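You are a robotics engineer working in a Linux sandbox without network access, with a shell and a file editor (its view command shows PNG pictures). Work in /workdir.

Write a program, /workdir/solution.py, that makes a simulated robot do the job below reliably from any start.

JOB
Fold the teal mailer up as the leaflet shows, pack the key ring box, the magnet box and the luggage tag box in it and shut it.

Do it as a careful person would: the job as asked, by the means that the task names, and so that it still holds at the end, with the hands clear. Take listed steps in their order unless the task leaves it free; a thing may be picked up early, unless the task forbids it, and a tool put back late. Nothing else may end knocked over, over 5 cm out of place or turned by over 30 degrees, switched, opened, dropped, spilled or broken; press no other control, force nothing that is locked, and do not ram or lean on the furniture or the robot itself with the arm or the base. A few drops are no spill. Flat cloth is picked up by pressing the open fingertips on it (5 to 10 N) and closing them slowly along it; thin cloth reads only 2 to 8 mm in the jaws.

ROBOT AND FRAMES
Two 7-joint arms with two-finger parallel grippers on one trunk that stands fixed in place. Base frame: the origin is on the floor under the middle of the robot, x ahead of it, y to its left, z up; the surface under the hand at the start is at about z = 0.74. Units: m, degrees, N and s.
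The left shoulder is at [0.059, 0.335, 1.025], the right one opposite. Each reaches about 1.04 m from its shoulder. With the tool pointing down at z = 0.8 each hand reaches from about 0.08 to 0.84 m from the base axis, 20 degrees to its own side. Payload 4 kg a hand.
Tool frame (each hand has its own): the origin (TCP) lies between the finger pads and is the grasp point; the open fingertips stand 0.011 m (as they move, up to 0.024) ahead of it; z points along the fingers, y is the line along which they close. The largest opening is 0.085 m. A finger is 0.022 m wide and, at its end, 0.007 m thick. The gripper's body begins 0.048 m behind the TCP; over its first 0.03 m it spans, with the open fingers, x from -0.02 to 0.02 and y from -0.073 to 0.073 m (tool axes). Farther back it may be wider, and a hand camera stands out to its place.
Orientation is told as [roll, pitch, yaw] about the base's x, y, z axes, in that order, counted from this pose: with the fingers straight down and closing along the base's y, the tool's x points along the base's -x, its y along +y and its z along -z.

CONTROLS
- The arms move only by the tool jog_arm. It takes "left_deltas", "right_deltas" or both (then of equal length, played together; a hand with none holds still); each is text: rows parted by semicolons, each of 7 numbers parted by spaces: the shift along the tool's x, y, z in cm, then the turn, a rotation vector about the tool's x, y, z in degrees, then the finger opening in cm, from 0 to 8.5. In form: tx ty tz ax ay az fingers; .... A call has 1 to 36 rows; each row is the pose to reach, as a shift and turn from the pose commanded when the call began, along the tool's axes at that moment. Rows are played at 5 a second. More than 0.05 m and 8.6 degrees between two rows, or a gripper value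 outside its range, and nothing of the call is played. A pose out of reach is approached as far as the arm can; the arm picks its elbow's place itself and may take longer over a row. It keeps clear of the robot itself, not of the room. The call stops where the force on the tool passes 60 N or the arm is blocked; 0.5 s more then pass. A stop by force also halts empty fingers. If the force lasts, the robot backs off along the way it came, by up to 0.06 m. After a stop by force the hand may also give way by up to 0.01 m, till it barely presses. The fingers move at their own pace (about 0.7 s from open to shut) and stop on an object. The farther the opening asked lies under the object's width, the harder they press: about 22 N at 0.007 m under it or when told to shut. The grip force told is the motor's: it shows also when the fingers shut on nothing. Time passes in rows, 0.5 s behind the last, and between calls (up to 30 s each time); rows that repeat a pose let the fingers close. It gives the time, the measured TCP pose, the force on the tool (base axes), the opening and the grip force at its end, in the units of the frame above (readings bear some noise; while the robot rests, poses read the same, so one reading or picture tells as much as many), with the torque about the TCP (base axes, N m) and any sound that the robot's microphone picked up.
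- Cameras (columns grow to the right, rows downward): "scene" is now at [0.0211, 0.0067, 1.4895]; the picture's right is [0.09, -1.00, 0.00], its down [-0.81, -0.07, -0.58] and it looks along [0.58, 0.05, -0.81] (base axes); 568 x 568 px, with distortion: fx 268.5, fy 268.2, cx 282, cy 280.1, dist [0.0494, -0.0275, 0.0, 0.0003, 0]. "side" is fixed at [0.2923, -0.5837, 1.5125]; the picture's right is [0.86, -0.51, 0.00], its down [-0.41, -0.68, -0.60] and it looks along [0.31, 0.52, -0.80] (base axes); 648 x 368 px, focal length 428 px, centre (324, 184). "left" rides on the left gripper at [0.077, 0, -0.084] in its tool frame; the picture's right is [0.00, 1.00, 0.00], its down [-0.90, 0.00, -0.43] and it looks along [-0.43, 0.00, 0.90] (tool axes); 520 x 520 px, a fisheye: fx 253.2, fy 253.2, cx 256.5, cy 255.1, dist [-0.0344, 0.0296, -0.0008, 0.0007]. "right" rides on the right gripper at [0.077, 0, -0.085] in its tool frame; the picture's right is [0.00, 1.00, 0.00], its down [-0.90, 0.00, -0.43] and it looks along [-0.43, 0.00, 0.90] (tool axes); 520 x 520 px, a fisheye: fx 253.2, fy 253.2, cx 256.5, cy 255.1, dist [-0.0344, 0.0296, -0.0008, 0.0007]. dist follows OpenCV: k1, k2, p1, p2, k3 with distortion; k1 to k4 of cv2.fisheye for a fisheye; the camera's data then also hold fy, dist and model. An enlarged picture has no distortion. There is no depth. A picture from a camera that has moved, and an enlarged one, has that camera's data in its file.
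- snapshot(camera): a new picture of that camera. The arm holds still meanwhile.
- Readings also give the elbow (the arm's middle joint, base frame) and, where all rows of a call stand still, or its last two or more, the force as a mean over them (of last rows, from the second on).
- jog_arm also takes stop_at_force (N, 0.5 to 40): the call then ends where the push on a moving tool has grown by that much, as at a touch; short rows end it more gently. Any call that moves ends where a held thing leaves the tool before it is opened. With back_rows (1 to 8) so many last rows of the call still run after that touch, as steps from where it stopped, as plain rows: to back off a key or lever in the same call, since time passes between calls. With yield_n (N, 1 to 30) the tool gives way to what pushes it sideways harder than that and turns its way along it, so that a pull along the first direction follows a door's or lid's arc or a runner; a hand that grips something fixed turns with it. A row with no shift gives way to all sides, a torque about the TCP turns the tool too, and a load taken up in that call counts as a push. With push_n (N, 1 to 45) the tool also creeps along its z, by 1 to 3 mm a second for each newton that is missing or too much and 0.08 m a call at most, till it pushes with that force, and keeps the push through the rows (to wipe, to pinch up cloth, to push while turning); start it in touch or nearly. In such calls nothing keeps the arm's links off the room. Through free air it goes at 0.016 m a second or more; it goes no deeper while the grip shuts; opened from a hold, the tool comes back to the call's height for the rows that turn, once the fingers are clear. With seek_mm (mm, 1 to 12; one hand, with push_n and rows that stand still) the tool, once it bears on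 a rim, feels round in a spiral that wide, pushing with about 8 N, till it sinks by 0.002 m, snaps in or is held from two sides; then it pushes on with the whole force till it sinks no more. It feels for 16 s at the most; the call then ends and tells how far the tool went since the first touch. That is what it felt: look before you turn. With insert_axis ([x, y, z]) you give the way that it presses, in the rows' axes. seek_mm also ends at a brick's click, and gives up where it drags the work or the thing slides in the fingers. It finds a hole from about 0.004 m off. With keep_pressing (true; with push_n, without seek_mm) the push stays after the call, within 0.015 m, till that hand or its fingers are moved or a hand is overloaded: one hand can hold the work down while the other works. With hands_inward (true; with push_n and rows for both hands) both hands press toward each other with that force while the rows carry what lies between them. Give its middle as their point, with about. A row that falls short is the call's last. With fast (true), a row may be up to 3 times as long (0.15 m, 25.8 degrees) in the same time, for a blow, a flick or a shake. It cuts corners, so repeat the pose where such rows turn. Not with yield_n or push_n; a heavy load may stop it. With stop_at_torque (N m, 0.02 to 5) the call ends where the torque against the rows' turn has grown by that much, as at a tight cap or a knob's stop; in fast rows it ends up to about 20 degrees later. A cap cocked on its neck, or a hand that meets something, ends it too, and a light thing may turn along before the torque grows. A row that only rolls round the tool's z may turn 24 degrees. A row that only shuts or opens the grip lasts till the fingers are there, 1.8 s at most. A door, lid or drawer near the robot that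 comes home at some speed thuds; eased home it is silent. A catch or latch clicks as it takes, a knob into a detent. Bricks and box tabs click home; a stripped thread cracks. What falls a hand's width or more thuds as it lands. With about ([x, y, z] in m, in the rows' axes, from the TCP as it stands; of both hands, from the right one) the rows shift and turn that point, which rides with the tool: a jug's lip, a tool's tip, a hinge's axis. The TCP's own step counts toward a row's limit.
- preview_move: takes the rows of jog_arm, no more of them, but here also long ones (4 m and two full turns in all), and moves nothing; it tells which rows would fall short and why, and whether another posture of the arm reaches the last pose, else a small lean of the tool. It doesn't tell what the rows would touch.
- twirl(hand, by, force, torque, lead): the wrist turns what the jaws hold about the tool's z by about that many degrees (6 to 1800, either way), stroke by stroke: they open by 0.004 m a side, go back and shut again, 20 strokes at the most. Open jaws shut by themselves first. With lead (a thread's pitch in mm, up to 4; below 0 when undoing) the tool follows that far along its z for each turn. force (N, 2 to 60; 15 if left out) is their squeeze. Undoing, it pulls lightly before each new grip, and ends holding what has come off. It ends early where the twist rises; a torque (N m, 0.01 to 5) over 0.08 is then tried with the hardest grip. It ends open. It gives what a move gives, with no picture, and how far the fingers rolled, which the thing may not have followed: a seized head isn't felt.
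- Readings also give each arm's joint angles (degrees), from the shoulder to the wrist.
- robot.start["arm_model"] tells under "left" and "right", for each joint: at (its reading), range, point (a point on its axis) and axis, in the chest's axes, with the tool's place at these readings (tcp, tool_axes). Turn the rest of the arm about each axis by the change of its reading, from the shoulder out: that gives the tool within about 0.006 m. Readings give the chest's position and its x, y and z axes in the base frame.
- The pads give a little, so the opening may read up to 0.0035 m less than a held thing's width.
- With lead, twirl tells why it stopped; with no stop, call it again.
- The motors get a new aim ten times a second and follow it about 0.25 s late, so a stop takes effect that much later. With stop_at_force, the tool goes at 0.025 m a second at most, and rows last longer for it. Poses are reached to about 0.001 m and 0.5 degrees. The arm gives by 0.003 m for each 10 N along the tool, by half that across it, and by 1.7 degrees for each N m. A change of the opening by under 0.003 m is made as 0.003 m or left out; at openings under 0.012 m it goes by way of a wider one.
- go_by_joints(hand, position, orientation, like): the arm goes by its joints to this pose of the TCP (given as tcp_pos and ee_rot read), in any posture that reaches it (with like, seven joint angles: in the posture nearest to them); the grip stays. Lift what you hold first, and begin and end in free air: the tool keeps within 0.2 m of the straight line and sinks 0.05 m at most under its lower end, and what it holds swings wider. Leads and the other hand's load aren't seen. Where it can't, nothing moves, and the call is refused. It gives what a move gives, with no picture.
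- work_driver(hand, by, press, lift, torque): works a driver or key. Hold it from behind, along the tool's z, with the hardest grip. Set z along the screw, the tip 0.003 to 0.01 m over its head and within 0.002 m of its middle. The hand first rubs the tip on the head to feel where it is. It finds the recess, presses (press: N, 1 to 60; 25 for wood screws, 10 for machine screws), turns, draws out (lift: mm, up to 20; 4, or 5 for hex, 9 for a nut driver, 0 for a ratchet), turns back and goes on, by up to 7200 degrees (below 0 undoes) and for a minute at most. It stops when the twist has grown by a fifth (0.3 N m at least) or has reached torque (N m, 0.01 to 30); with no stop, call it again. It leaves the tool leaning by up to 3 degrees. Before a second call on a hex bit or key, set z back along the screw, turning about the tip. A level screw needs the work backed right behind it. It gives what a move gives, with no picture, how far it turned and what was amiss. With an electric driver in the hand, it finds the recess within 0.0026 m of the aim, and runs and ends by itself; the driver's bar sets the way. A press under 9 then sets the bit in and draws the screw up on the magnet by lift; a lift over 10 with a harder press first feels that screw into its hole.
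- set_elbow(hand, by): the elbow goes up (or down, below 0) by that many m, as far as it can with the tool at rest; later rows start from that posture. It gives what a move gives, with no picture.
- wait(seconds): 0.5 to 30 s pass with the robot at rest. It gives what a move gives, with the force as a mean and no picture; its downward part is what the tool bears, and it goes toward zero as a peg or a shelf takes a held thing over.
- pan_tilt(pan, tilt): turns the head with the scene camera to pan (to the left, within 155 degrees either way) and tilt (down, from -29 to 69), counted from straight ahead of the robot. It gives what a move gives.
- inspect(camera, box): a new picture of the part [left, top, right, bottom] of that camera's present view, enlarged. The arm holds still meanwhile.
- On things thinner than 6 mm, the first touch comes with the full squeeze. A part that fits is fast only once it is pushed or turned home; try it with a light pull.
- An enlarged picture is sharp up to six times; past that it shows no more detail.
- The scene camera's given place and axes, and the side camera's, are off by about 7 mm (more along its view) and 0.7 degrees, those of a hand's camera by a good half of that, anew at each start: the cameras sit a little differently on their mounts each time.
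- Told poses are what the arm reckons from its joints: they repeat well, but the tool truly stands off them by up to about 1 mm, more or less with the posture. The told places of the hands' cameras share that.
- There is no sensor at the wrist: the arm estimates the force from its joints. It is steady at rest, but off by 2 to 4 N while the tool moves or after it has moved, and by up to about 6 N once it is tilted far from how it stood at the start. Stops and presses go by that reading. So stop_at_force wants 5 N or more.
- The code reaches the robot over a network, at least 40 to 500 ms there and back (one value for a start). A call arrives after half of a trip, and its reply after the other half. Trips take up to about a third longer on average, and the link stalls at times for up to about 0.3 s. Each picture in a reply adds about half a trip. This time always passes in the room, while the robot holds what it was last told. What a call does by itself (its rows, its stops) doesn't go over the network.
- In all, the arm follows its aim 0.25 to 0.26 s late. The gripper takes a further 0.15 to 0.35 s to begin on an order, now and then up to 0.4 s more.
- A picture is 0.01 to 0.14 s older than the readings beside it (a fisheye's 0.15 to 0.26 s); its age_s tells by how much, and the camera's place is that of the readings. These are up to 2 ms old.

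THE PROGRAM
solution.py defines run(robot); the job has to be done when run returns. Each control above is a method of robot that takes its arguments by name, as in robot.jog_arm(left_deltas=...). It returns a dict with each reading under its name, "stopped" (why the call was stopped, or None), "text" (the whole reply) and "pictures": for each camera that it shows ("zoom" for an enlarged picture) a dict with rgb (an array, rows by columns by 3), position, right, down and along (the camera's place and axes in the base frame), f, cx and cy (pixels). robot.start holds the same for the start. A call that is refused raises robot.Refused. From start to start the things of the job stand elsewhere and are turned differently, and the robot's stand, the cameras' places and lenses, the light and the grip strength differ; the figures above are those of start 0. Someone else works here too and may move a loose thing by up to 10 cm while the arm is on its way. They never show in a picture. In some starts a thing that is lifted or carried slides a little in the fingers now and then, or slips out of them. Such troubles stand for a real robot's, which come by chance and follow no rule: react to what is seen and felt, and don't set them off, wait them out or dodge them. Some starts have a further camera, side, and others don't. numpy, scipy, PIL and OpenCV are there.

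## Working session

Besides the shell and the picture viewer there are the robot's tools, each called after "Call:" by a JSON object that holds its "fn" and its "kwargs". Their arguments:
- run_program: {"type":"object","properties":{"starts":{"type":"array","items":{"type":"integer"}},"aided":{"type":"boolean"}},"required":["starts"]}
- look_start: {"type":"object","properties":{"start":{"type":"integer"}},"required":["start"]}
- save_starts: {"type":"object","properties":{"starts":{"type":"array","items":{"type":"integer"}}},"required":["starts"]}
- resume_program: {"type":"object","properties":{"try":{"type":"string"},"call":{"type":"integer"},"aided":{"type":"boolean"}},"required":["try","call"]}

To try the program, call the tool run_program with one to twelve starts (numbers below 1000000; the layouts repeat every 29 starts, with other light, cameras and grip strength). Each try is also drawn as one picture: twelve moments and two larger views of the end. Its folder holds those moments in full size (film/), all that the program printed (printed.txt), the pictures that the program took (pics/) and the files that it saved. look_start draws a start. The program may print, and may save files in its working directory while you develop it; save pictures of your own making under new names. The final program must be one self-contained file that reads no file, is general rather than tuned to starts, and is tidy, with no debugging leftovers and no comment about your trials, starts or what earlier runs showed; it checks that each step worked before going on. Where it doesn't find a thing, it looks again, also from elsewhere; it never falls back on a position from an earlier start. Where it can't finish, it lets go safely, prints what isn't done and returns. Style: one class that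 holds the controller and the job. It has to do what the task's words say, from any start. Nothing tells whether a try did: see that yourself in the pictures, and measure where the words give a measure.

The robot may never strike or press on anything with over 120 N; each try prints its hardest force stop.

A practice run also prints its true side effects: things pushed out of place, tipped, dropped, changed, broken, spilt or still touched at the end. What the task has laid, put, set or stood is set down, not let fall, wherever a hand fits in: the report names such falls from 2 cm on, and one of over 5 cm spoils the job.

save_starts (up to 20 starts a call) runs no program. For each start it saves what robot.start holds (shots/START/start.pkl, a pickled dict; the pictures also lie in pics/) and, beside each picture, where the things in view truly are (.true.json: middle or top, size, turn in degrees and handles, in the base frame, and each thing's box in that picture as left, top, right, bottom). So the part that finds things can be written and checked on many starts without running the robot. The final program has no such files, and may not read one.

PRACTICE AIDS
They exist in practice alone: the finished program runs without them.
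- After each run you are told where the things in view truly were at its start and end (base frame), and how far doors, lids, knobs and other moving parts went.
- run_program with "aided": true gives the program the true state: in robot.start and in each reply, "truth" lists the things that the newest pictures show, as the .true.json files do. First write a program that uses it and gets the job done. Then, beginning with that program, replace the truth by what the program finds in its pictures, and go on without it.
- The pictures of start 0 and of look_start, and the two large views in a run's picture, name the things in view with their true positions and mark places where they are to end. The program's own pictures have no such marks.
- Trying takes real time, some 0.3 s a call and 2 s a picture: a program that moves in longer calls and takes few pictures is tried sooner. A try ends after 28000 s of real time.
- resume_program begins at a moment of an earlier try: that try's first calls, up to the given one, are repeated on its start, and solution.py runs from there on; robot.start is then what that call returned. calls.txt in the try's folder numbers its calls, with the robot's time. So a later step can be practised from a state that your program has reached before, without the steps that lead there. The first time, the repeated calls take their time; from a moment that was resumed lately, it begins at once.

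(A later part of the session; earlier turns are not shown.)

Call:
{"fn": "run_program", "kwargs": {"starts": [4,5,7,9,8,11,12,13,14,15], "aided": true}}

```text
start 4: the program ran to its end; ended at 1132 s after 529 calls; force stops 0; side effects: none; picture: runs/052_start4/film.png
truly, at the start (base frame, m): teal mailer middle [0.449, -0.073, 0.741], turned -96.0 degrees; key ring box middle [0.404, 0.285, 0.748], turned 177.0 degrees; teal mailer inside top [0.453, -0.073, 0.743], turned -96.0 degrees; magnet box middle [0.52, -0.327, 0.748], turned 158.0 degrees; luggage tag box middle [0.622, 0.2, 0.748], turned -163.0 degrees; teal mailer left inner wall middle [0.47, 0.125, 0.741], turned to -0.0 degrees (shut 90.0, open 0.0); teal mailer right inner wall middle [0.429, -0.271, 0.741], turned to -0.0 degrees (shut 90.0, open 0.0); teal mailer right wall top middle [0.432, -0.237, 0.741], turned to -0.0 degrees (shut 90.0, open 0.0); teal mailer right outer wall middle [0.436, -0.202, 0.741], turned to -0.0 degrees (shut 90.0, open 0.0); teal mailer right back ear middle [0.518, -0.198, 0.741], turned to 0.0 degrees (shut 90.0, open 0.0); teal mailer left wall top middle [0.466, 0.091, 0.741], turned to -0.0 degrees (shut 90.0, open 0.0); teal mailer right lid wing middle [0.601, -0.199, 0.741], turned to 0.0 degrees (shut 90.0, open 0.0); teal mailer right front ear middle [0.356, -0.181, 0.741], turned to -0.0 degrees (shut 90.0, open 0.0); teal mailer left back ear middle [0.543, 0.036, 0.741], turned to 0.0 degrees (shut 90.0, open 0.0); teal mailer left outer wall middle [0.463, 0.056, 0.741], turned to -0.0 degrees (shut 90.0, open 0.0); teal mailer back wall middle [0.532, -0.081, 0.741], turned to -0.0 degrees (shut 90.0, open 0.0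)
truly, at the end (base frame, m): teal mailer middle [0.496, -0.049, 0.741], turned -89.0 degrees; key ring box middle [0.494, -0.048, 0.751], turned 91.0 degrees; teal mailer inside top [0.5, -0.049, 0.743], turned -89.0 degrees; magnet box middle [0.496, -0.048, 0.767], turned -89.0 degrees; luggage tag box middle [0.498, -0.047, 0.783], turned 91.0 degrees; teal mailer right wall top middle [0.498, -0.144, 0.804], turned to 93.5 degrees (shut 90.0, open 0.0); teal mailer right front ear middle [0.468, -0.144, 0.772], turned to 89.4 degrees (shut 90.0, open 0.0); teal mailer right outer wall middle [0.498, -0.147, 0.773], turned to 89.6 degrees (shut 90.0, open 0.0); teal mailer right lid wing middle [0.499, -0.135, 0.779], turned to 91.0 degrees (shut 90.0, open 0.0); teal mailer right inner wall middle [0.498, -0.14, 0.773], turned to 85.8 degrees (shut 90.0, open 0.0); teal mailer right back ear middle [0.526, -0.144, 0.771], turned to 89.5 degrees (shut 90.0, open 0.0); teal mailer left wall top middle [0.495, 0.046, 0.804], turned to 94.0 degrees (shut 90.0, open 0.0); teal mailer lid middle [0.497, -0.049, 0.802], turned to 91.3 degrees (shut 90.0, open 0.0); teal mailer front wall middle [0.445, -0.05, 0.773], turned to 89.2 degrees (shut 90.0, open 0.0); teal mailer tuck flap middle [0.448, -0.05, 0.772], turned to 88.3 degrees (shut 90.0, open 0.0); teal mailer left front ear middle [0.466, 0.046, 0.772], turned to 89.4 degrees (shut 90.0, open 0.0)
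truly, parts that move: teal mailer left inner wall turns from 90 (shut) to 0 (open) degrees: -0 at the start, -0.1 to 109 on the way, 85.3 at the end; teal mailer right inner wall turns from 90 (shut) to 0 (open) degrees: -0 at the start, -0 to 109.7 on the way, 85.8 at the end; teal mailer right wall top turns from 90 (shut) to 0 (open) degrees: -0 at the start, -0 to 94.3 on the way, 93.5 at the end; teal mailer right outer wall turns from 90 (shut) to 0 (open) degrees: -0 at the start, -0 to 90.4 on the way, 89.6 at the end; teal mailer right back ear turns from 90 (shut) to 0 (open) degrees: 0 at the start, -43.8 to 149.4 on the way, 89.5 at the end; teal mailer left wall top turns from 90 (shut) to 0 (open) degrees: -0 at the start, -0.6 to 99.1 on the way, 94 at the end; teal mailer right lid wing turns from 90 (shut) to 0 (open) degrees: 0 at the start, 0 to 155.2 on the way, 91 at the end; teal mailer right front ear turns from 90 (shut) to 0 (open) degrees: -0 at the start, -44 to 154.8 on the way, 89.4 at the end

start 5: the program ran to its end; ended at 1155 s after 552 calls; force stops 0; side effects: none; picture: runs/052_start5/film.png
truly, at the start (base frame, m): teal mailer middle [0.399, -0.108, 0.741], turned -57.0 degrees; key ring box middle [0.595, 0.284, 0.748], turned -68.0 degrees; teal mailer inside top [0.402, -0.106, 0.743], turned -57.0 degrees; magnet box middle [0.616, -0.29, 0.748], turned -74.0 degrees; luggage tag box middle [0.553, 0.162, 0.748], turned -107.0 degrees; teal mailer right inner wall middle [0.506, -0.276, 0.741], turned to -0.0 degrees (shut 90.0, open 0.0); teal mailer right wall top middle [0.488, -0.247, 0.741], turned to -0.0 degrees (shut 90.0, open 0.0); teal mailer right outer wall middle [0.469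, -0.218, 0.741], turned to -0.0 degrees (shut 90.0, open 0.0); teal mailer right back ear middle [0.531, -0.164, 0.741], turned to 0.0 degrees (shut 90.0, open 0.0); teal mailer right lid wing middle [0.597, -0.113, 0.741], turned to 0.0 degrees (shut 90.0, open 0.0); teal mailer right front ear middle [0.394, -0.251, 0.741], turned to -0.0 degrees (shut 90.0, open 0.0); teal mailer left lid wing middle [0.478, 0.073, 0.741], turned to 0.0 degrees (shut 90.0, open 0.0); teal mailer back wall middle [0.469, -0.064, 0.741], turned to -0.0 degrees (shut 90.0, open 0.0); teal mailer lid middle [0.538, -0.02, 0.741], turned to -0.0 degrees (shut 90.0, open 0.0); teal mailer left back ear middle [0.404, 0.035, 0.741], turned to 0.0 degrees (shut 90.0, open 0.0); teal mailer front wall middle [0.329, -0.153, 0.741], turned to 0.0 degrees (shut 90.0, open 0.0)
truly, at the end (base frame, m): teal mailer middle [0.502, -0.051, 0.741], turned -91.0 degrees; key ring box middle [0.502, -0.053, 0.751], turned -91.0 degrees; teal mailer inside top [0.506, -0.051, 0.743], turned -91.0 degrees; magnet box middle [0.509, -0.052, 0.767], turned 89.0 degrees; luggage tag box middle [0.505, -0.052, 0.783], turned 89.0 degrees; teal mailer right wall top middle [0.5, -0.146, 0.804], turned to 94.2 degrees (shut 90.0, open 0.0); teal mailer right front ear middle [0.471, -0.146, 0.772], turned to 89.4 degrees (shut 90.0, open 0.0); teal mailer right outer wall middle [0.5, -0.15, 0.773], turned to 89.6 degrees (shut 90.0, open 0.0); teal mailer right lid wing middle [0.502, -0.139, 0.779], turned to 89.0 degrees (shut 90.0, open 0.0); teal mailer right inner wall middle [0.5, -0.143, 0.773], turned to 85.1 degrees (shut 90.0, open 0.0); teal mailer right back ear middle [0.528, -0.147, 0.771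], turned to 89.5 degrees (shut 90.0, open 0.0); teal mailer lid middle [0.503, -0.051, 0.802], turned to 91.3 degrees (shut 90.0, open 0.0); teal mailer left wall top middle [0.505, 0.044, 0.804], turned to 93.9 degrees (shut 90.0, open 0.0); teal mailer front wall middle [0.451, -0.05, 0.773], turned to 89.2 degrees (shut 90.0, open 0.0); teal mailer tuck flap middle [0.454, -0.05, 0.772], turned to 88.3 degrees (shut 90.0, open 0.0); teal mailer left front ear middle [0.475, 0.045, 0.772], turned to 89.5 degrees (shut 90.0, open 0.0)
truly, parts that move: teal mailer right inner wall turns from 90 (shut) to 0 (open) degrees: -0 at the start, -0 to 109.6 on the way, 85.1 at the end; teal mailer right wall top turns from 90 (shut) to 0 (open) degrees: -0 at the start, -0 to 94.9 on the way, 94.2 at the end; teal mailer right outer wall turns from 90 (shut) to 0 (open) degrees: -0 at the start, -0 to 90.4 on the way, 89.6 at the end; teal mailer right back ear turns from 90 (shut) to 0 (open) degrees: 0 at the start, -43 to 149 on the way, 89.5 at the end; teal mailer right lid wing turns from 90 (shut) to 0 (open) degrees: 0 at the start, 0 to 153.1 on the way, 89 at the end; teal mailer right front ear turns from 90 (shut) to 0 (open) degrees: -0 at the start, -47.2 to 153.7 on the way, 89.4 at the end; teal mailer left lid wing turns from 90 (shut) to 0 (open) degrees: 0 at the start, 0 to 152.1 on the way, 89.2 at the end; teal mailer back wall turns from 90 (shut) to 0 (open) degrees: -0 at the start, -0 to 152 on the way, 91.2 at the end
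While trying to set the magnet box aside: a finger came down on the magnet box.

start 7: the program ran to its end; ended at 1157 s after 564 calls; force stops 0; side effects: none; picture: runs/052_start7/film.png
truly, at the start (base frame, m): teal mailer middle [0.525, 0.054, 0.741], turned 119.0 degrees; key ring box middle [0.353, 0.455, 0.748], turned 94.0 degrees; teal mailer inside top [0.521, 0.052, 0.743], turned 119.0 degrees; magnet box middle [0.386, -0.23, 0.748], turned -1.0 degrees; luggage tag box middle [0.445, 0.332, 0.748], turned -98.0 degrees; teal mailer right inner wall middle [0.428, 0.228, 0.741], turned to -0.0 degrees (shut 90.0, open 0.0); teal mailer right front ear middle [0.539, 0.197, 0.741], turned to -0.0 degrees (shut 90.0, open 0.0); teal mailer right wall top middle [0.445, 0.198, 0.741], turned to -0.0 degrees (shut 90.0, open 0.0); teal mailer right outer wall middle [0.462, 0.168, 0.741], turned to -0.0 degrees (shut 90.0, open 0.0); teal mailer lid middle [0.381, -0.025, 0.741], turned to -0.0 degrees (shut 90.0, open 0.0); teal mailer tuck flap middle [0.313, -0.063, 0.741], turned to -0.0 degrees (shut 90.0, open 0.0); teal mailer back wall middle [0.452, 0.014, 0.741], turned to -0.0 degrees (shut 90.0, open 0.0); teal mailer left lid wing middle [0.434, -0.122, 0.741], turned to 0.0 degrees (shut 90.0, open 0.0); teal mailer right lid wing middle [0.327, 0.071, 0.741], turned to 0.0 degrees (shut 90.0, open 0.0); teal mailer left back ear middle [0.51, -0.088, 0.741], turned to 0.0 degrees (shut 90.0, open 0.0); teal mailer right back ear middle [0.396, 0.118, 0.741], turned to 0.0 degrees (shut 90.0, open 0.0)
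truly, at the end (base frame, m): teal mailer middle [0.498, -0.052, 0.741], turned -90.0 degrees; key ring box middle [0.498, -0.053, 0.751], turned 90.0 degrees; teal mailer inside top [0.502, -0.052, 0.743], turned -90.0 degrees; magnet box middle [0.5, -0.054, 0.767], turned 90.0 degrees; luggage tag box middle [0.5, -0.054, 0.783], turned 90.0 degrees; teal mailer right wall top middle [0.498, -0.147, 0.804], turned to 93.2 degrees (shut 90.0, open 0.0); teal mailer right front ear middle [0.468, -0.147, 0.772], turned to 89.4 degrees (shut 90.0, open 0.0); teal mailer right outer wall middle [0.498, -0.151, 0.773], turned to 89.6 degrees (shut 90.0, open 0.0); teal mailer right lid wing middle [0.499, -0.14, 0.779], turned to 89.0 degrees (shut 90.0, open 0.0); teal mailer right inner wall middle [0.498, -0.144, 0.773], turned to 86.1 degrees (shut 90.0, open 0.0); teal mailer right back ear middle [0.526, -0.147, 0.771], turned to 89.5 degrees (shut 90.0, open 0.0); teal mailer lid middle [0.498, -0.052, 0.802], turned to 91.3 degrees (shut 90.0, open 0.0); teal mailer left wall top middle [0.497, 0.043, 0.804], turned to 94.0 degrees (shut 90.0, open 0.0); teal mailer front wall middle [0.446, -0.052, 0.773], turned to 89.2 degrees (shut 90.0, open 0.0); teal mailer tuck flap middle [0.449, -0.052, 0.772], turned to 88.3 degrees (shut 90.0, open 0.0); teal mailer left front ear middle [0.468, 0.043, 0.772], turned to 89.4 degrees (shut 90.0, open 0.0)
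truly, parts that move: teal mailer right inner wall turns from 90 (shut) to 0 (open) degrees: -0 at the start, -0 to 109.4 on the way, 86.1 at the end; teal mailer right front ear turns from 90 (shut) to 0 (open) degrees: -0 at the start, -48.3 to 154.2 on the way, 89.4 at the end; teal mailer right wall top turns from 90 (shut) to 0 (open) degrees: -0 at the start, -0 to 94.3 on the way, 93.2 at the end; teal mailer right outer wall turns from 90 (shut) to 0 (open) degrees: -0 at the start, -0 to 90.4 on the way, 89.6 at the end; teal mailer lid turns from 90 (shut) to 0 (open) degrees: -0 at the start, -38.4 to 91.5 on the way, 91.3 at the end; teal mailer tuck flap turns from 90 (shut) to 0 (open) degrees: -0 at the start, -0.6 to 132.1 on the way, 88.3 at the end; teal mailer back wall turns from 90 (shut) to 0 (open) degrees: -0 at the start, -0 to 155 on the way, 91.2 at the end; teal mailer left lid wing turns from 90 (shut) to 0 (open) degrees: 0 at the start, 0 to 153.5 on the way, 89.5 at the end

start 9: the program ran to its end; ended at 1146 s after 500 calls; force stops 0; side effects: none; picture: runs/052_start9/film.png
truly, at the start (base frame, m): teal mailer middle [0.54, 0.046, 0.741], turned 1.0 degrees; key ring box middle [0.409, 0.373, 0.748], turned -13.0 degrees; teal mailer inside top [0.54, 0.05, 0.743], turned 1.0 degrees; magnet box middle [0.349, -0.164, 0.748], turned -35.0 degrees; luggage tag box middle [0.546, 0.456, 0.748], turned -87.0 degrees; teal mailer front wall middle [0.541, -0.037, 0.741], turned to 0.0 degrees (shut 90.0, open 0.0); teal mailer left front ear middle [0.423, -0.037, 0.741], turned to -0.0 degrees (shut 90.0, open 0.0); teal mailer right front ear middle [0.658, -0.034, 0.741], turned to -0.0 degrees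 (shut 90.0, open 0.0); teal mailer left outer wall middle [0.41, 0.045, 0.741], turned to -0.0 degrees (shut 90.0, open 0.0); teal mailer right outer wall middle [0.67, 0.047, 0.741], turned to -0.0 degrees (shut 90.0, open 0.0); teal mailer left wall top middle [0.375, 0.044, 0.741], turned to -0.0 degrees (shut 90.0, open 0.0); teal mailer tuck flap middle [0.537, 0.288, 0.741], turned to -0.0 degrees (shut 90.0, open 0.0); teal mailer right wall top middle [0.705, 0.048, 0.741], turned to -0.0 degrees (shut 90.0, open 0.0); teal mailer left lid wing middle [0.428, 0.209, 0.741], turned to 0.0 degrees (shut 90.0, open 0.0); teal mailer back wall middle [0.539, 0.129, 0.741], turned to -0.0 degrees (shut 90.0, open 0.0); teal mailer left inner wall middle [0.341, 0.044, 0.741], turned to -0.0 degrees (shut 90.0, open 0.0)
truly, at the end (base frame, m): teal mailer middle [0.492, -0.049, 0.741], turned -89.0 degrees; key ring box middle [0.492, -0.051, 0.751], turned -88.0 degrees; teal mailer inside top [0.496, -0.049, 0.743], turned -89.0 degrees; magnet box middle [0.363, -0.411, 0.748], turned 0.0 degrees; luggage tag box middle [0.546, 0.456, 0.748], turned -87.0 degrees; teal mailer right lid wing middle [0.545, -0.158, 0.854], turned to 0.2 degrees (shut 90.0, open 0.0); teal mailer right wall top middle [0.494, -0.145, 0.804], turned to 93.2 degrees (shut 90.0, open 0.0); teal mailer tuck flap middle [0.542, -0.048, 0.932], turned to 1.1 degrees (shut 90.0, open 0.0); teal mailer right front ear middle [0.465, -0.145, 0.772], turned to 89.4 degrees (shut 90.0, open 0.0); teal mailer right outer wall middle [0.494, -0.148, 0.773], turned to 89.6 degrees (shut 90.0, open 0.0); teal mailer right inner wall middle [0.494, -0.141, 0.773], turned to 86.1 degrees (shut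 90.0, open 0.0); teal mailer right back ear middle [0.523, -0.144, 0.772], turned to 89.4 degrees (shut 90.0, open 0.0); teal mailer left lid wing middle [0.541, 0.062, 0.854], turned to 0.1 degrees (shut 90.0, open 0.0); teal mailer lid middle [0.543, -0.048, 0.854], turned to 0.5 degrees (shut 90.0, open 0.0); teal mailer left wall top middle [0.491, 0.046, 0.804], turned to 94.3 degrees (shut 90.0, open 0.0); teal mailer front wall middle [0.44, -0.05, 0.773], turned to 89.3 degrees (shut 90.0, open 0.0)
truly, parts that move: teal mailer front wall turns from 90 (shut) to 0 (open) degrees: 0 at the start, 0 to 154.3 on the way, 89.3 at the end; teal mailer left front ear turns from 90 (shut) to 0 (open) degrees: -0 at the start, -50.8 to 153.2 on the way, 89.4 at the end; teal mailer right front ear turns from 90 (shut) to 0 (open) degrees: -0 at the start, -50.8 to 149.5 on the way, 89.4 at the end; teal mailer left outer wall turns from 90 (shut) to 0 (open) degrees: -0 at the start, -0.5 to 90.4 on the way, 89.6 at the end; teal mailer right outer wall turns from 90 (shut) to 0 (open) degrees: -0 at the start, -0 to 90.4 on the way, 89.6 at the end; teal mailer left wall top turns from 90 (shut) to 0 (open) degrees: -0 at the start, -0.6 to 98.3 on the way, 94.3 at the end; teal mailer tuck flap turns from 90 (shut) to 0 (open) degrees: -0 at the start, -0 to 2.6 on the way, 1.1 at the end; teal mailer right wall top turns from 90 (shut) to 0 (open) degrees: -0 at the start, -0 to 94.3 on the way, 93.2 at the end
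While trying to crease the back wall: the back wall stands at only -11 degrees.
While trying to pack the key ring box: the key ring box does not lie in the mailer as it should.
While trying to pack the key ring box: the key ring box is not in sight.
While trying to pack the key ring box: the key ring box is not in sight.
While trying to pack the key ring box: the key ring box is not in sight.
gave up 22

start 8: the program ran to its end; ended at 1052 s after 503 calls; force stops 0; side effects: none; picture: runs/052_start8/film.png
truly, at the start (base frame, m): teal mailer middle [0.459, 0.048, 0.741], turned -89.0 degrees; key ring box middle [0.623, 0.255, 0.748], turned -148.0 degrees; teal mailer inside top [0.463, 0.048, 0.743], turned -89.0 degrees; magnet box middle [0.521, -0.246, 0.748], turned -138.0 degrees; luggage tag box middle [0.626, 0.408, 0.748], turned 128.0 degrees; teal mailer right back ear middle [0.543, -0.068, 0.741], turned to 0.0 degrees (shut 90.0, open 0.0); teal mailer right wall top middle [0.462, -0.117, 0.741], turned to -0.0 degrees (shut 90.0, open 0.0); teal mailer right outer wall middle [0.461, -0.082, 0.741], turned to -0.0 degrees (shut 90.0, open 0.0); teal mailer right inner wall middle [0.463, -0.151, 0.741], turned to -0.0 degrees (shut 90.0, open 0.0); teal mailer right lid wing middle [0.625, -0.059, 0.741], turned to 0.0 degrees (shut 90.0, open 0.0); teal mailer back wall middle [0.542, 0.049, 0.741], turned to -0.0 degrees (shut 90.0, open 0.0); teal mailer right front ear middle [0.38, -0.071, 0.741], turned to -0.0 degrees (shut 90.0, open 0.0); teal mailer lid middle [0.623, 0.051, 0.741], turned to -0.0 degrees (shut 90.0, open 0.0); teal mailer front wall middle [0.376, 0.046, 0.741], turned to 0.0 degrees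 (shut 90.0, open 0.0); teal mailer left inner wall middle [0.455, 0.247, 0.741], turned to -0.0 degrees (shut 90.0, open 0.0); teal mailer tuck flap middle [0.701, 0.052, 0.741], turned to -0.0 degrees (shut 90.0, open 0.0)
truly, at the end (base frame, m): teal mailer middle [0.687, 0.222, 0.741], turned -106.0 degrees; key ring box middle [0.671, 0.2, 0.751], turned 74.0 degrees; teal mailer inside top [0.691, 0.221, 0.743], turned -106.0 degrees; magnet box middle [0.678, 0.192, 0.767], turned -104.0 degrees; luggage tag box middle [0.677, 0.193, 0.783], turned 76.0 degrees; teal mailer tuck flap middle [0.669, 0.227, 0.9], turned to 53.5 degrees (shut 90.0, open 0.0); teal mailer right lid wing middle [0.672, 0.136, 0.84], turned to 90.6 degrees (shut 90.0, open 0.0); teal mailer right wall top middle [0.661, 0.13, 0.804], turned to 94.5 degrees (shut 90.0, open 0.0); teal mailer lid middle [0.716, 0.214, 0.85], turned to 25.3 degrees (shut 90.0, open 0.0); teal mailer right front ear middle [0.634, 0.138, 0.771], turned to 89.5 degrees (shut 90.0, open 0.0); teal mailer right outer wall middle [0.66, 0.127, 0.773], turned to 89.6 degrees (shut 90.0, open 0.0); teal mailer right inner wall middle [0.662, 0.134, 0.773], turned to 84.9 degrees (shut 90.0, open 0.0); teal mailer right back ear middle [0.689, 0.122, 0.771], turned to 89.5 degrees (shut 90.0, open 0.0); teal mailer front wall middle [0.638, 0.236, 0.773], turned to 90.6 degrees (shut 90.0, open 0.0); teal mailer left lid wing middle [0.72, 0.304, 0.84], turned to 87.7 degrees (shut 90.0, open 0.0); teal mailer back wall middle [0.737, 0.208, 0.773], turned to 90.1 degrees (shut 90.0, open 0.0)
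truly, parts that move: teal mailer right back ear turns from 90 (shut) to 0 (open) degrees: 0 at the start, -44.8 to 149.2 on the way, 89.5 at the end; teal mailer right wall top turns from 90 (shut) to 0 (open) degrees: -0 at the start, -0 to 94.7 on the way, 94.5 at the end; teal mailer right outer wall turns from 90 (shut) to 0 (open) degrees: -0 at the start, -0 to 90 on the way, 89.6 at the end; teal mailer right inner wall turns from 90 (shut) to 0 (open) degrees: -0 at the start, -0 to 109.8 on the way, 84.9 at the end; teal mailer right lid wing turns from 90 (shut) to 0 (open) degrees: 0 at the start, 0 to 155.6 on the way, 90.6 at the end; teal mailer back wall turns from 90 (shut) to 0 (open) degrees: -0 at the start, -0 to 152.5 on the way, 90.1 at the end; teal mailer right front ear turns from 90 (shut) to 0 (open) degrees: -0 at the start, -46.3 to 156.3 on the way, 89.5 at the end; teal mailer lid turns from 90 (shut) to 0 (open) degrees: -0 at the start, -1.7 to 32 on the way, 25.3 at the end
While trying to fold the flap: the flap stands at only 49 degrees.
While trying to fold the flap: the mailer does not follow the hand.
While trying to fold the flap: the right hand fell short.
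While trying to fold the flap: the right hand fell short.
gave up 27
While trying to let go: the right hand fell short.
While trying to let go: the right hand fell short.
While trying to let go: the right hand fell short.
While trying to let go: the right hand fell short.

start 11: the program ran to its end; ended at 1137 s after 540 calls; force stops 0; side effects: none; picture: runs/052_start11/film.png
truly, at the start (base frame, m): teal mailer middle [0.461, 0.021, 0.741], turned -139.0 degrees; key ring box middle [0.431, 0.217, 0.748], turned 100.0 degrees; teal mailer inside top [0.463, 0.018, 0.743], turned -139.0 degrees; magnet box middle [0.317, -0.347, 0.748], turned -154.0 degrees; luggage tag box middle [0.281, 0.147, 0.748], turned -136.0 degrees; teal mailer right lid wing middle [0.485, -0.175, 0.741], turned to 0.0 degrees (shut 90.0, open 0.0); teal mailer lid middle [0.568, -0.103, 0.741], turned to -0.0 degrees (shut 90.0, open 0.0); teal mailer right back ear middle [0.425, -0.117, 0.741], turned to 0.0 degrees (shut 90.0, open 0.0); teal mailer tuck flap middle [0.619, -0.162, 0.741], turned to -0.0 degrees (shut 90.0, open 0.0); teal mailer left front ear middle [0.496, 0.16, 0.741], turned to -0.0 degrees (shut 90.0, open 0.0); teal mailer front wall middle [0.406, 0.084, 0.741], turned to 0.0 degrees (shut 90.0, open 0.0); teal mailer back wall middle [0.515, -0.042, 0.741], turned to -0.0 degrees (shut 90.0, open 0.0); teal mailer left outer wall middle [0.559, 0.106, 0.741], turned to -0.0 degrees (shut 90.0, open 0.0); teal mailer right outer wall middle [0.362, -0.064, 0.741], turned to -0.0 degrees (shut 90.0, open 0.0); teal mailer right wall top middle [0.336, -0.087, 0.741], turned to -0.0 degrees (shut 90.0, open 0.0); teal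 mailer left wall top middle [0.585, 0.129, 0.741], turned to -0.0 degrees (shut 90.0, open 0.0)
truly, at the end (base frame, m): teal mailer middle [0.471, -0.051, 0.741], turned -89.0 degrees; key ring box middle [0.47, -0.05, 0.751], turned 90.0 degrees; teal mailer inside top [0.475, -0.051, 0.743], turned -89.0 degrees; magnet box middle [0.474, -0.05, 0.767], turned -89.0 degrees; luggage tag box middle [0.473, -0.05, 0.783], turned 91.0 degrees; teal mailer right wall top middle [0.472, -0.146, 0.804], turned to 94.4 degrees (shut 90.0, open 0.0); teal mailer right front ear middle [0.442, -0.146, 0.772], turned to 89.4 degrees (shut 90.0, open 0.0); teal mailer right outer wall middle [0.472, -0.149, 0.773], turned to 89.6 degrees (shut 90.0, open 0.0); teal mailer right lid wing middle [0.473, -0.137, 0.779], turned to 90.5 degrees (shut 90.0, open 0.0); teal mailer right inner wall middle [0.472, -0.142, 0.773], turned to 84.9 degrees (shut 90.0, open 0.0); teal mailer right back ear middle [0.5, -0.145, 0.771], turned to 89.5 degrees (shut 90.0, open 0.0); teal mailer lid middle [0.471, -0.051, 0.802], turned to 91.3 degrees (shut 90.0, open 0.0); teal mailer left wall top middle [0.47, 0.044, 0.804], turned to 93.7 degrees (shut 90.0, open 0.0); teal mailer front wall middle [0.419, -0.051, 0.773], turned to 89.2 degrees (shut 90.0, open 0.0); teal mailer tuck flap middle [0.422, -0.051, 0.772], turned to 88.3 degrees (shut 90.0, open 0.0); teal mailer left front ear middle [0.44, 0.044, 0.772], turned to 89.6 degrees (shut 90.0, open 0.0)
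truly, parts that move: teal mailer right lid wing turns from 90 (shut) to 0 (open) degrees: 0 at the start, 0 to 154.2 on the way, 90.5 at the end; teal mailer lid turns from 90 (shut) to 0 (open) degrees: -0 at the start, -38.6 to 91.5 on the way, 91.3 at the end; teal mailer right back ear turns from 90 (shut) to 0 (open) degrees: 0 at the start, -44.4 to 150 on the way, 89.5 at the end; teal mailer tuck flap turns from 90 (shut) to 0 (open) degrees: -0 at the start, -0 to 132.5 on the way, 88.3 at the end; teal mailer left front ear turns from 90 (shut) to 0 (open) degrees: -0 at the start, -47.3 to 155.9 on the way, 89.6 at the end; teal mailer front wall turns from 90 (shut) to 0 (open) degrees: 0 at the start, 0 to 153.3 on the way, 89.2 at the end; teal mailer back wall turns from 90 (shut) to 0 (open) degrees: -0 at the start, -0 to 152.4 on the way, 91.2 at the end; teal mailer left outer wall turns from 90 (shut) to 0 (open) degrees: -0 at the start, -1.1 to 90.4 on the way, 89.6 at the end

start 12: the program ran to its end; ended at 1107 s after 548 calls; force stops 0; side effects: none; picture: runs/052_start12/film.png
truly, at the start (base frame, m): teal mailer middle [0.323, 0.006, 0.741], turned -105.0 degrees; key ring box middle [0.27, 0.241, 0.748], turned 58.0 degrees; teal mailer inside top [0.327, 0.005, 0.743], turned -105.0 degrees; magnet box middle [0.506, -0.343, 0.748], turned 104.0 degrees; luggage tag box middle [0.419, 0.384, 0.748], turned -60.0 degrees; teal mailer left inner wall middle [0.376, 0.198, 0.741], turned to -0.0 degrees (shut 90.0, open 0.0); teal mailer left wall top middle [0.367, 0.165, 0.741], turned to -0.0 degrees (shut 90.0, open 0.0); teal mailer right lid wing middle [0.452, -0.144, 0.741], turned to 0.0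 degrees (shut 90.0, open 0.0); teal mailer lid middle [0.482, -0.038, 0.741], turned to -0.0 degrees (shut 90.0, open 0.0); teal mailer left back ear middle [0.433, 0.098, 0.741], turned to 0.0 degrees (shut 90.0, open 0.0); teal mailer left outer wall middle [0.357, 0.131, 0.741], turned to -0.0 degrees (shut 90.0, open 0.0); teal mailer back wall middle [0.403, -0.016, 0.741], turned to -0.0 degrees (shut 90.0, open 0.0); teal mailer right back ear middle [0.37, -0.129, 0.741], turned to 0.0 degrees (shut 90.0, open 0.0); teal mailer tuck flap middle [0.557, -0.058, 0.741], turned to -0.0 degrees (shut 90.0, open 0.0); teal mailer left lid wing middle [0.511, 0.069, 0.741], turned to 0.0 degrees (shut 90.0, open 0.0); teal mailer right outer wall middle [0.289, -0.119, 0.741], turned to -0.0 degrees (shut 90.0, open 0.0)
truly, at the end (base frame, m): teal mailer middle [0.469, -0.051, 0.741], turned -90.0 degrees; key ring box middle [0.469, -0.049, 0.751], turned -90.0 degrees; teal mailer inside top [0.473, -0.051, 0.743], turned -90.0 degrees; magnet box middle [0.469, -0.05, 0.767], turned -90.0 degrees; luggage tag box middle [0.468, -0.051, 0.783], turned -90.0 degrees; teal mailer right wall top middle [0.469, -0.146, 0.804], turned to 94.5 degrees (shut 90.0, open 0.0); teal mailer right front ear middle [0.44, -0.146, 0.772], turned to 89.4 degrees (shut 90.0, open 0.0); teal mailer right outer wall middle [0.469, -0.149, 0.773], turned to 89.6 degrees (shut 90.0, open 0.0); teal mailer right lid wing middle [0.47, -0.138, 0.779], turned to 89.3 degrees (shut 90.0, open 0.0); teal mailer right inner wall middle [0.469, -0.142, 0.773], turned to 84.8 degrees (shut 90.0, open 0.0); teal mailer right back ear middle [0.497, -0.146, 0.771], turned to 89.5 degrees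 (shut 90.0, open 0.0); teal mailer lid middle [0.47, -0.051, 0.802], turned to 91.3 degrees (shut 90.0, open 0.0); teal mailer left wall top middle [0.47, 0.045, 0.804], turned to 93.6 degrees (shut 90.0, open 0.0); teal mailer front wall middle [0.418, -0.05, 0.773], turned to 89.2 degrees (shut 90.0, open 0.0); teal mailer tuck flap middle [0.421, -0.05, 0.772], turned to 88.3 degrees (shut 90.0, open 0.0); teal mailer left front ear middle [0.441, 0.045, 0.772], turned to 89.4 degrees (shut 90.0, open 0.0)
truly, parts that move: teal mailer left inner wall turns from 90 (shut) to 0 (open) degrees: -0 at the start, -0.1 to 109.7 on the way, 85.7 at the end; teal mailer left wall top turns from 90 (shut) to 0 (open) degrees: -0 at the start, -0.6 to 98.6 on the way, 93.6 at the end; teal mailer right lid wing turns from 90 (shut) to 0 (open) degrees: 0 at the start, 0 to 152 on the way, 89.3 at the end; teal mailer lid turns from 90 (shut) to 0 (open) degrees: -0 at the start, -40.1 to 91.5 on the way, 91.3 at the end; teal mailer left back ear turns from 90 (shut) to 0 (open) degrees: 0 at the start, -48.5 to 147.4 on the way, 89.5 at the end; teal mailer left outer wall turns from 90 (shut) to 0 (open) degrees: -0 at the start, -0.8 to 90.4 on the way, 89.6 at the end; teal mailer back wall turns from 90 (shut) to 0 (open) degrees: -0 at the start, -0 to 153.5 on the way, 91.2 at the end; teal mailer right back ear turns from 90 (shut) to 0 (open) degrees: 0 at the start, -48.5 to 149.9 on the way, 89.5 at the end
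While trying to pack the key ring box: the key ring box does not lie in the mailer as it should.
While trying to pack the luggage tag box: the luggage tag box slipped out of the jaws.

start 13: the program ran to its end; ended at 1149 s after 537 calls; force stops 2, the hardest at 76 N; side effects: none; picture: runs/052_start13/film.png
truly, at the start (base frame, m): teal mailer middle [0.529, 0.008, 0.741], turned 100.0 degrees; key ring box middle [0.313, 0.26, 0.748], turned -104.0 degrees; teal mailer inside top [0.525, 0.008, 0.743], turned 100.0 degrees; magnet box middle [0.432, -0.22, 0.748], turned 123.0 degrees; luggage tag box middle [0.364, 0.453, 0.748], turned -5.0 degrees; teal mailer left outer wall middle [0.552, -0.12, 0.741], turned to -0.0 degrees (shut 90.0, open 0.0); teal mailer left wall top middle [0.558, -0.154, 0.741], turned to -0.0 degrees (shut 90.0, open 0.0); teal mailer left back ear middle [0.47, -0.122, 0.741], turned to 0.0 degrees (shut 90.0, open 0.0); teal mailer left inner wall middle [0.564, -0.187, 0.741], turned to -0.0 degrees (shut 90.0, open 0.0); teal mailer left front ear middle [0.63, -0.093, 0.741], turned to -0.0 degrees (shut 90.0, open 0.0); teal mailer back wall middle [0.447, -0.006, 0.741], turned to -0.0 degrees (shut 90.0, open 0.0); teal mailer left lid wing middle [0.387, -0.129, 0.741], turned to 0.0 degrees (shut 90.0, open 0.0); teal mailer front wall middle [0.611, 0.023, 0.741], turned to 0.0 degrees (shut 90.0, open 0.0); teal mailer lid middle [0.367, -0.021, 0.741], turned to -0.0 degrees (shut 90.0, open 0.0); teal mailer right inner wall middle [0.494, 0.204, 0.741], turned to -0.0 degrees (shut 90.0, open 0.0); teal mailer right wall top middle [0.5, 0.171, 0.741], turned to -0.0 degrees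 (shut 90.0, open 0.0)
truly, at the end (base frame, m): teal mailer middle [0.478, -0.013, 0.741], turned -76.0 degrees; key ring box middle [0.47, -0.016, 0.751], turned 103.0 degrees; teal mailer inside top [0.482, -0.012, 0.743], turned -76.0 degrees; magnet box middle [0.474, -0.013, 0.767], turned -75.0 degrees; luggage tag box middle [0.473, -0.023, 0.783], turned -76.0 degrees; teal mailer right wall top middle [0.501, -0.106, 0.804], turned to 94.5 degrees (shut 90.0, open 0.0); teal mailer right inner wall middle [0.5, -0.102, 0.773], turned to 84.9 degrees (shut 90.0, open 0.0); teal mailer right outer wall middle [0.501, -0.109, 0.773], turned to 89.6 degrees (shut 90.0, open 0.0); teal mailer right front ear middle [0.472, -0.113, 0.772], turned to 89.4 degrees (shut 90.0, open 0.0); teal mailer lid middle [0.531, -0.001, 0.854], turned to -1.4 degrees (shut 90.0, open 0.0); teal mailer right back ear middle [0.529, -0.099, 0.772], turned to 89.4 degrees (shut 90.0, open 0.0); teal mailer front wall middle [0.428, -0.026, 0.773], turned to 89.4 degrees (shut 90.0, open 0.0); teal mailer back wall middle [0.529, -0.001, 0.773], turned to 89.3 degrees (shut 90.0, open 0.0); teal mailer right lid wing middle [0.557, -0.108, 0.854], turned to 0.2 degrees (shut 90.0, open 0.0); teal mailer tuck flap middle [0.542, 0.002, 0.931], turned to -17.2 degrees (shut 90.0, open 0.0); teal mailer left wall top middle [0.456, 0.079, 0.804], turned to 93.9 degrees (shut 90.0, open 0.0)
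truly, parts that move: teal mailer left outer wall turns from 90 (shut) to 0 (open) degrees: -0 at the start, -0.7 to 90.4 on the way, 89.6 at the end; teal mailer left wall top turns from 90 (shut) to 0 (open) degrees: -0 at the start, -0.6 to 98.4 on the way, 93.9 at the end; teal mailer left back ear turns from 90 (shut) to 0 (open) degrees: 0 at the start, -43.5 to 148.2 on the way, 89.4 at the end; teal mailer left inner wall turns from 90 (shut) to 0 (open) degrees: -0 at the start, -0.2 to 109.5 on the way, 85.3 at the end; teal mailer left front ear turns from 90 (shut) to 0 (open) degrees: -0 at the start, -46.1 to 154.5 on the way, 89.4 at the end; teal mailer back wall turns from 90 (shut) to 0 (open) degrees: -0 at the start, -0 to 152.1 on the way, 89.3 at the end; teal mailer left lid wing turns from 90 (shut) to 0 (open) degrees: 0 at the start, 0 to 0.1 on the way, 0.1 at the end; teal mailer front wall turns from 90 (shut) to 0 (open) degrees: 0 at the start, 0 to 153 on the way, 89.4 at the end
While trying to crease the back wall: stopped in row 3 (left hand): the force on the tool passed its limit at 60 N (the readings are from after the stop); the commanded pose is now the measured one.
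While trying to pack the luggage tag box: the luggage tag box does not lie in the mailer as it should.
While trying to pack the luggage tag box: stopped in row 14 (right hand): the force on the tool passed its limit at 76 N (the readings are from after the stop); the commanded pose is now the measured one.
While trying to pack the luggage tag box: the left hand fell short.
While trying to pack the luggage tag box: the left hand fell short.
gave up 24
While trying to let go: the left hand fell short.
While trying to let go: the left hand fell short.
While trying to let go: the left hand fell short.
While trying to let go: the left hand fell short.

start 14: the program ran to its end; ended at 1173 s after 545 calls; force stops 0; side effects: none; picture: runs/052_start14/film.png
truly, at the start (base frame, m): teal mailer middle [0.436, 0.109, 0.741], turned 165.0 degrees; key ring box middle [0.413, 0.448, 0.748], turned 12.0 degrees; teal mailer inside top [0.435, 0.105, 0.743], turned 165.0 degrees; magnet box middle [0.288, -0.256, 0.748], turned 82.0 degrees; luggage tag box middle [0.535, 0.386, 0.748], turned -14.0 degrees; teal mailer left lid wing middle [0.5, -0.078, 0.741], turned to 0.0 degrees (shut 90.0, open 0.0); teal mailer lid middle [0.394, -0.05, 0.741], turned to -0.0 degrees (shut 90.0, open 0.0); teal mailer left back ear middle [0.529, 0.0, 0.741], turned to 0.0 degrees (shut 90.0, open 0.0); teal mailer back wall middle [0.415, 0.029, 0.741], turned to -0.0 degrees (shut 90.0, open 0.0); teal mailer tuck flap middle [0.374, -0.125, 0.741], turned to -0.0 degrees (shut 90.0, open 0.0); teal mailer left outer wall middle [0.562, 0.076, 0.741], turned to -0.0 degrees (shut 90.0, open 0.0); teal mailer right lid wing middle [0.287, -0.021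, 0.741], turned to 0.0 degrees (shut 90.0, open 0.0); teal mailer left wall top middle [0.595, 0.067, 0.741], turned to -0.0 degrees (shut 90.0, open 0.0); teal mailer right back ear middle [0.301, 0.06, 0.741], turned to 0.0 degrees (shut 90.0, open 0.0); teal mailer left inner wall middle [0.628, 0.058, 0.741], turned to -0.0 degrees (shut 90.0, open 0.0); teal mailer left front ear middle [0.571, 0.158, 0.741], turned to -0.0 degrees (shut 90.0, open 0.0)
truly, at the end (base frame, m): teal mailer middle [0.478, -0.056, 0.741], turned -91.0 degrees; key ring box middle [0.479, -0.056, 0.751], turned -92.0 degrees; teal mailer inside top [0.482, -0.056, 0.743], turned -91.0 degrees; magnet box middle [0.48, -0.055, 0.767], turned 89.0 degrees; luggage tag box middle [0.479, -0.055, 0.783], turned -91.0 degrees; teal mailer right wall top middle [0.475, -0.151, 0.804], turned to 94.6 degrees (shut 90.0, open 0.0); teal mailer right front ear middle [0.446, -0.15, 0.772], turned to 89.4 degrees (shut 90.0, open 0.0); teal mailer right outer wall middle [0.475, -0.154, 0.773], turned to 89.6 degrees (shut 90.0, open 0.0); teal mailer right lid wing middle [0.477, -0.143, 0.779], turned to 89.0 degrees (shut 90.0, open 0.0); teal mailer right inner wall middle [0.476, -0.147, 0.773], turned to 84.7 degrees (shut 90.0, open 0.0); teal mailer right back ear middle [0.504, -0.151, 0.771], turned to 89.5 degrees (shut 90.0, open 0.0); teal mailer lid middle [0.478, -0.056, 0.802], turned to 91.3 degrees (shut 90.0, open 0.0); teal mailer front wall middle [0.426, -0.054, 0.773], turned to 89.2 degrees (shut 90.0, open 0.0); teal mailer tuck flap middle [0.429, -0.054, 0.772], turned to 88.3 degrees (shut 90.0, open 0.0); teal mailer left wall top middle [0.48, 0.04, 0.804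], turned to 94.0 degrees (shut 90.0, open 0.0); teal mailer left front ear middle [0.451, 0.04, 0.772], turned to 89.5 degrees (shut 90.0, open 0.0)
truly, parts that move: teal mailer left lid wing turns from 90 (shut) to 0 (open) degrees: 0 at the start, 0 to 149.1 on the way, 89 at the end; teal mailer lid turns from 90 (shut) to 0 (open) degrees: -0 at the start, -39.1 to 91.5 on the way, 91.3 at the end; teal mailer left back ear turns from 90 (shut) to 0 (open) degrees: 0 at the start, -47.8 to 151.1 on the way, 89.5 at the end; teal mailer back wall turns from 90 (shut) to 0 (open) degrees: -0 at the start, -0 to 153.3 on the way, 91.2 at the end; teal mailer tuck flap turns from 90 (shut) to 0 (open) degrees: -0 at the start, -0 to 132.5 on the way, 88.3 at the end; teal mailer left outer wall turns from 90 (shut) to 0 (open) degrees: -0 at the start, -1.2 to 90.4 on the way, 89.6 at the end; teal mailer right lid wing turns from 90 (shut) to 0 (open) degrees: 0 at the start, 0 to 150.9 on the way, 89 at the end; teal mailer left wall top turns from 90 (shut) to 0 (open) degrees: -0 at the start, -0.6 to 98.6 on the way, 94 at the end
While trying to fold the left front ear in: go_by_joints was refused: it found no way there; nothing moved.

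start 15: the program ran to its end; ended at 1206 s after 506 calls; force stops 0; side effects: none; picture: runs/052_start15/film.png
truly, at the start (base frame, m): teal mailer middle [0.461, 0.105, 0.741], turned -75.0 degrees; key ring box middle [0.477, 0.499, 0.748], turned 26.0 degrees; teal mailer inside top [0.464, 0.106, 0.743], turned -75.0 degrees; magnet box middle [0.604, -0.157, 0.748], turned 141.0 degrees; luggage tag box middle [0.553, 0.352, 0.748], turned 59.0 degrees; teal mailer right front ear middle [0.412, -0.03, 0.741], turned to -0.0 degrees (shut 90.0, open 0.0); teal mailer right outer wall middle [0.494, -0.021, 0.741], turned to -0.0 degrees (shut 90.0, open 0.0); teal mailer right wall top middle [0.503, -0.055, 0.741], turned to -0.0 degrees (shut 90.0, open 0.0); teal mailer front wall middle [0.381, 0.083, 0.741], turned to 0.0 degrees (shut 90.0, open 0.0); teal mailer right inner wall middle [0.512, -0.087, 0.741], turned to -0.0 degrees (shut 90.0, open 0.0); teal mailer right back ear middle [0.57, 0.012, 0.741], turned to 0.0 degrees (shut 90.0, open 0.0); teal mailer left inner wall middle [0.409, 0.297, 0.741], turned to -0.0 degrees (shut 90.0, open 0.0); teal mailer left wall top middle [0.418, 0.264, 0.741], turned to -0.0 degrees (shut 90.0, open 0.0); teal mailer back wall middle [0.541, 0.126, 0.741], turned to -0.0 degrees (shut 90.0, open 0.0); teal mailer left front ear middle [0.351, 0.197, 0.741], turned to -0.0 degrees (shut 90.0, open 0.0); teal mailer left outer wall middle [0.427, 0.23, 0.741], turned to -0.0 degrees (shut 90.0, open 0.0)
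truly, at the end (base frame, m): teal mailer middle [0.499, -0.049, 0.741], turned -90.0 degrees; key ring box middle [0.497, -0.048, 0.751], turned -91.0 degrees; teal mailer inside top [0.503, -0.049, 0.743], turned -90.0 degrees; magnet box middle [0.5, -0.048, 0.767], turned -90.0 degrees; luggage tag box middle [0.496, -0.048, 0.783], turned -90.0 degrees; teal mailer right wall top middle [0.499, -0.144, 0.804], turned to 94.1 degrees (shut 90.0, open 0.0); teal mailer right front ear middle [0.47, -0.144, 0.772], turned to 89.4 degrees (shut 90.0, open 0.0); teal mailer right outer wall middle [0.499, -0.147, 0.773], turned to 89.6 degrees (shut 90.0, open 0.0); teal mailer right lid wing middle [0.501, -0.136, 0.779], turned to 89.3 degrees (shut 90.0, open 0.0); teal mailer right inner wall middle [0.499, -0.14, 0.773], turned to 85.2 degrees (shut 90.0, open 0.0); teal mailer right back ear middle [0.527, -0.144, 0.771], turned to 89.5 degrees (shut 90.0, open 0.0); teal mailer lid middle [0.5, -0.049, 0.802], turned to 91.3 degrees (shut 90.0, open 0.0); teal mailer left wall top middle [0.5, 0.047, 0.804], turned to 94.0 degrees (shut 90.0, open 0.0); teal mailer front wall middle [0.447, -0.048, 0.773], turned to 89.2 degrees (shut 90.0, open 0.0); teal mailer tuck flap middle [0.45, -0.048, 0.772], turned to 88.3 degrees (shut 90.0, open 0.0); teal mailer left front ear middle [0.47, 0.047, 0.772], turned to 89.4 degrees (shut 90.0, open 0.0)
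truly, parts that move: teal mailer right front ear turns from 90 (shut) to 0 (open) degrees: -0 at the start, -42.7 to 154.8 on the way, 89.4 at the end; teal mailer right outer wall turns from 90 (shut) to 0 (open) degrees: -0 at the start, -0 to 90.4 on the way, 89.6 at the end; teal mailer right wall top turns from 90 (shut) to 0 (open) degrees: -0 at the start, -0 to 94.9 on the way, 94.1 at the end; teal mailer front wall turns from 90 (shut) to 0 (open) degrees: 0 at the start, 0 to 152.1 on the way, 89.2 at the end; teal mailer right inner wall turns from 90 (shut) to 0 (open) degrees: -0 at the start, -0 to 109.4 on the way, 85.2 at the end; teal mailer right back ear turns from 90 (shut) to 0 (open) degrees: 0 at the start, -43.9 to 148.6 on the way, 89.5 at the end; teal mailer left inner wall turns from 90 (shut) to 0 (open) degrees: -0 at the start, -0.2 to 109.6 on the way, 85.3 at the end; teal mailer left wall top turns from 90 (shut) to 0 (open) degrees: -0 at the start, -0.5 to 98.6 on the way, 94 at the end
```

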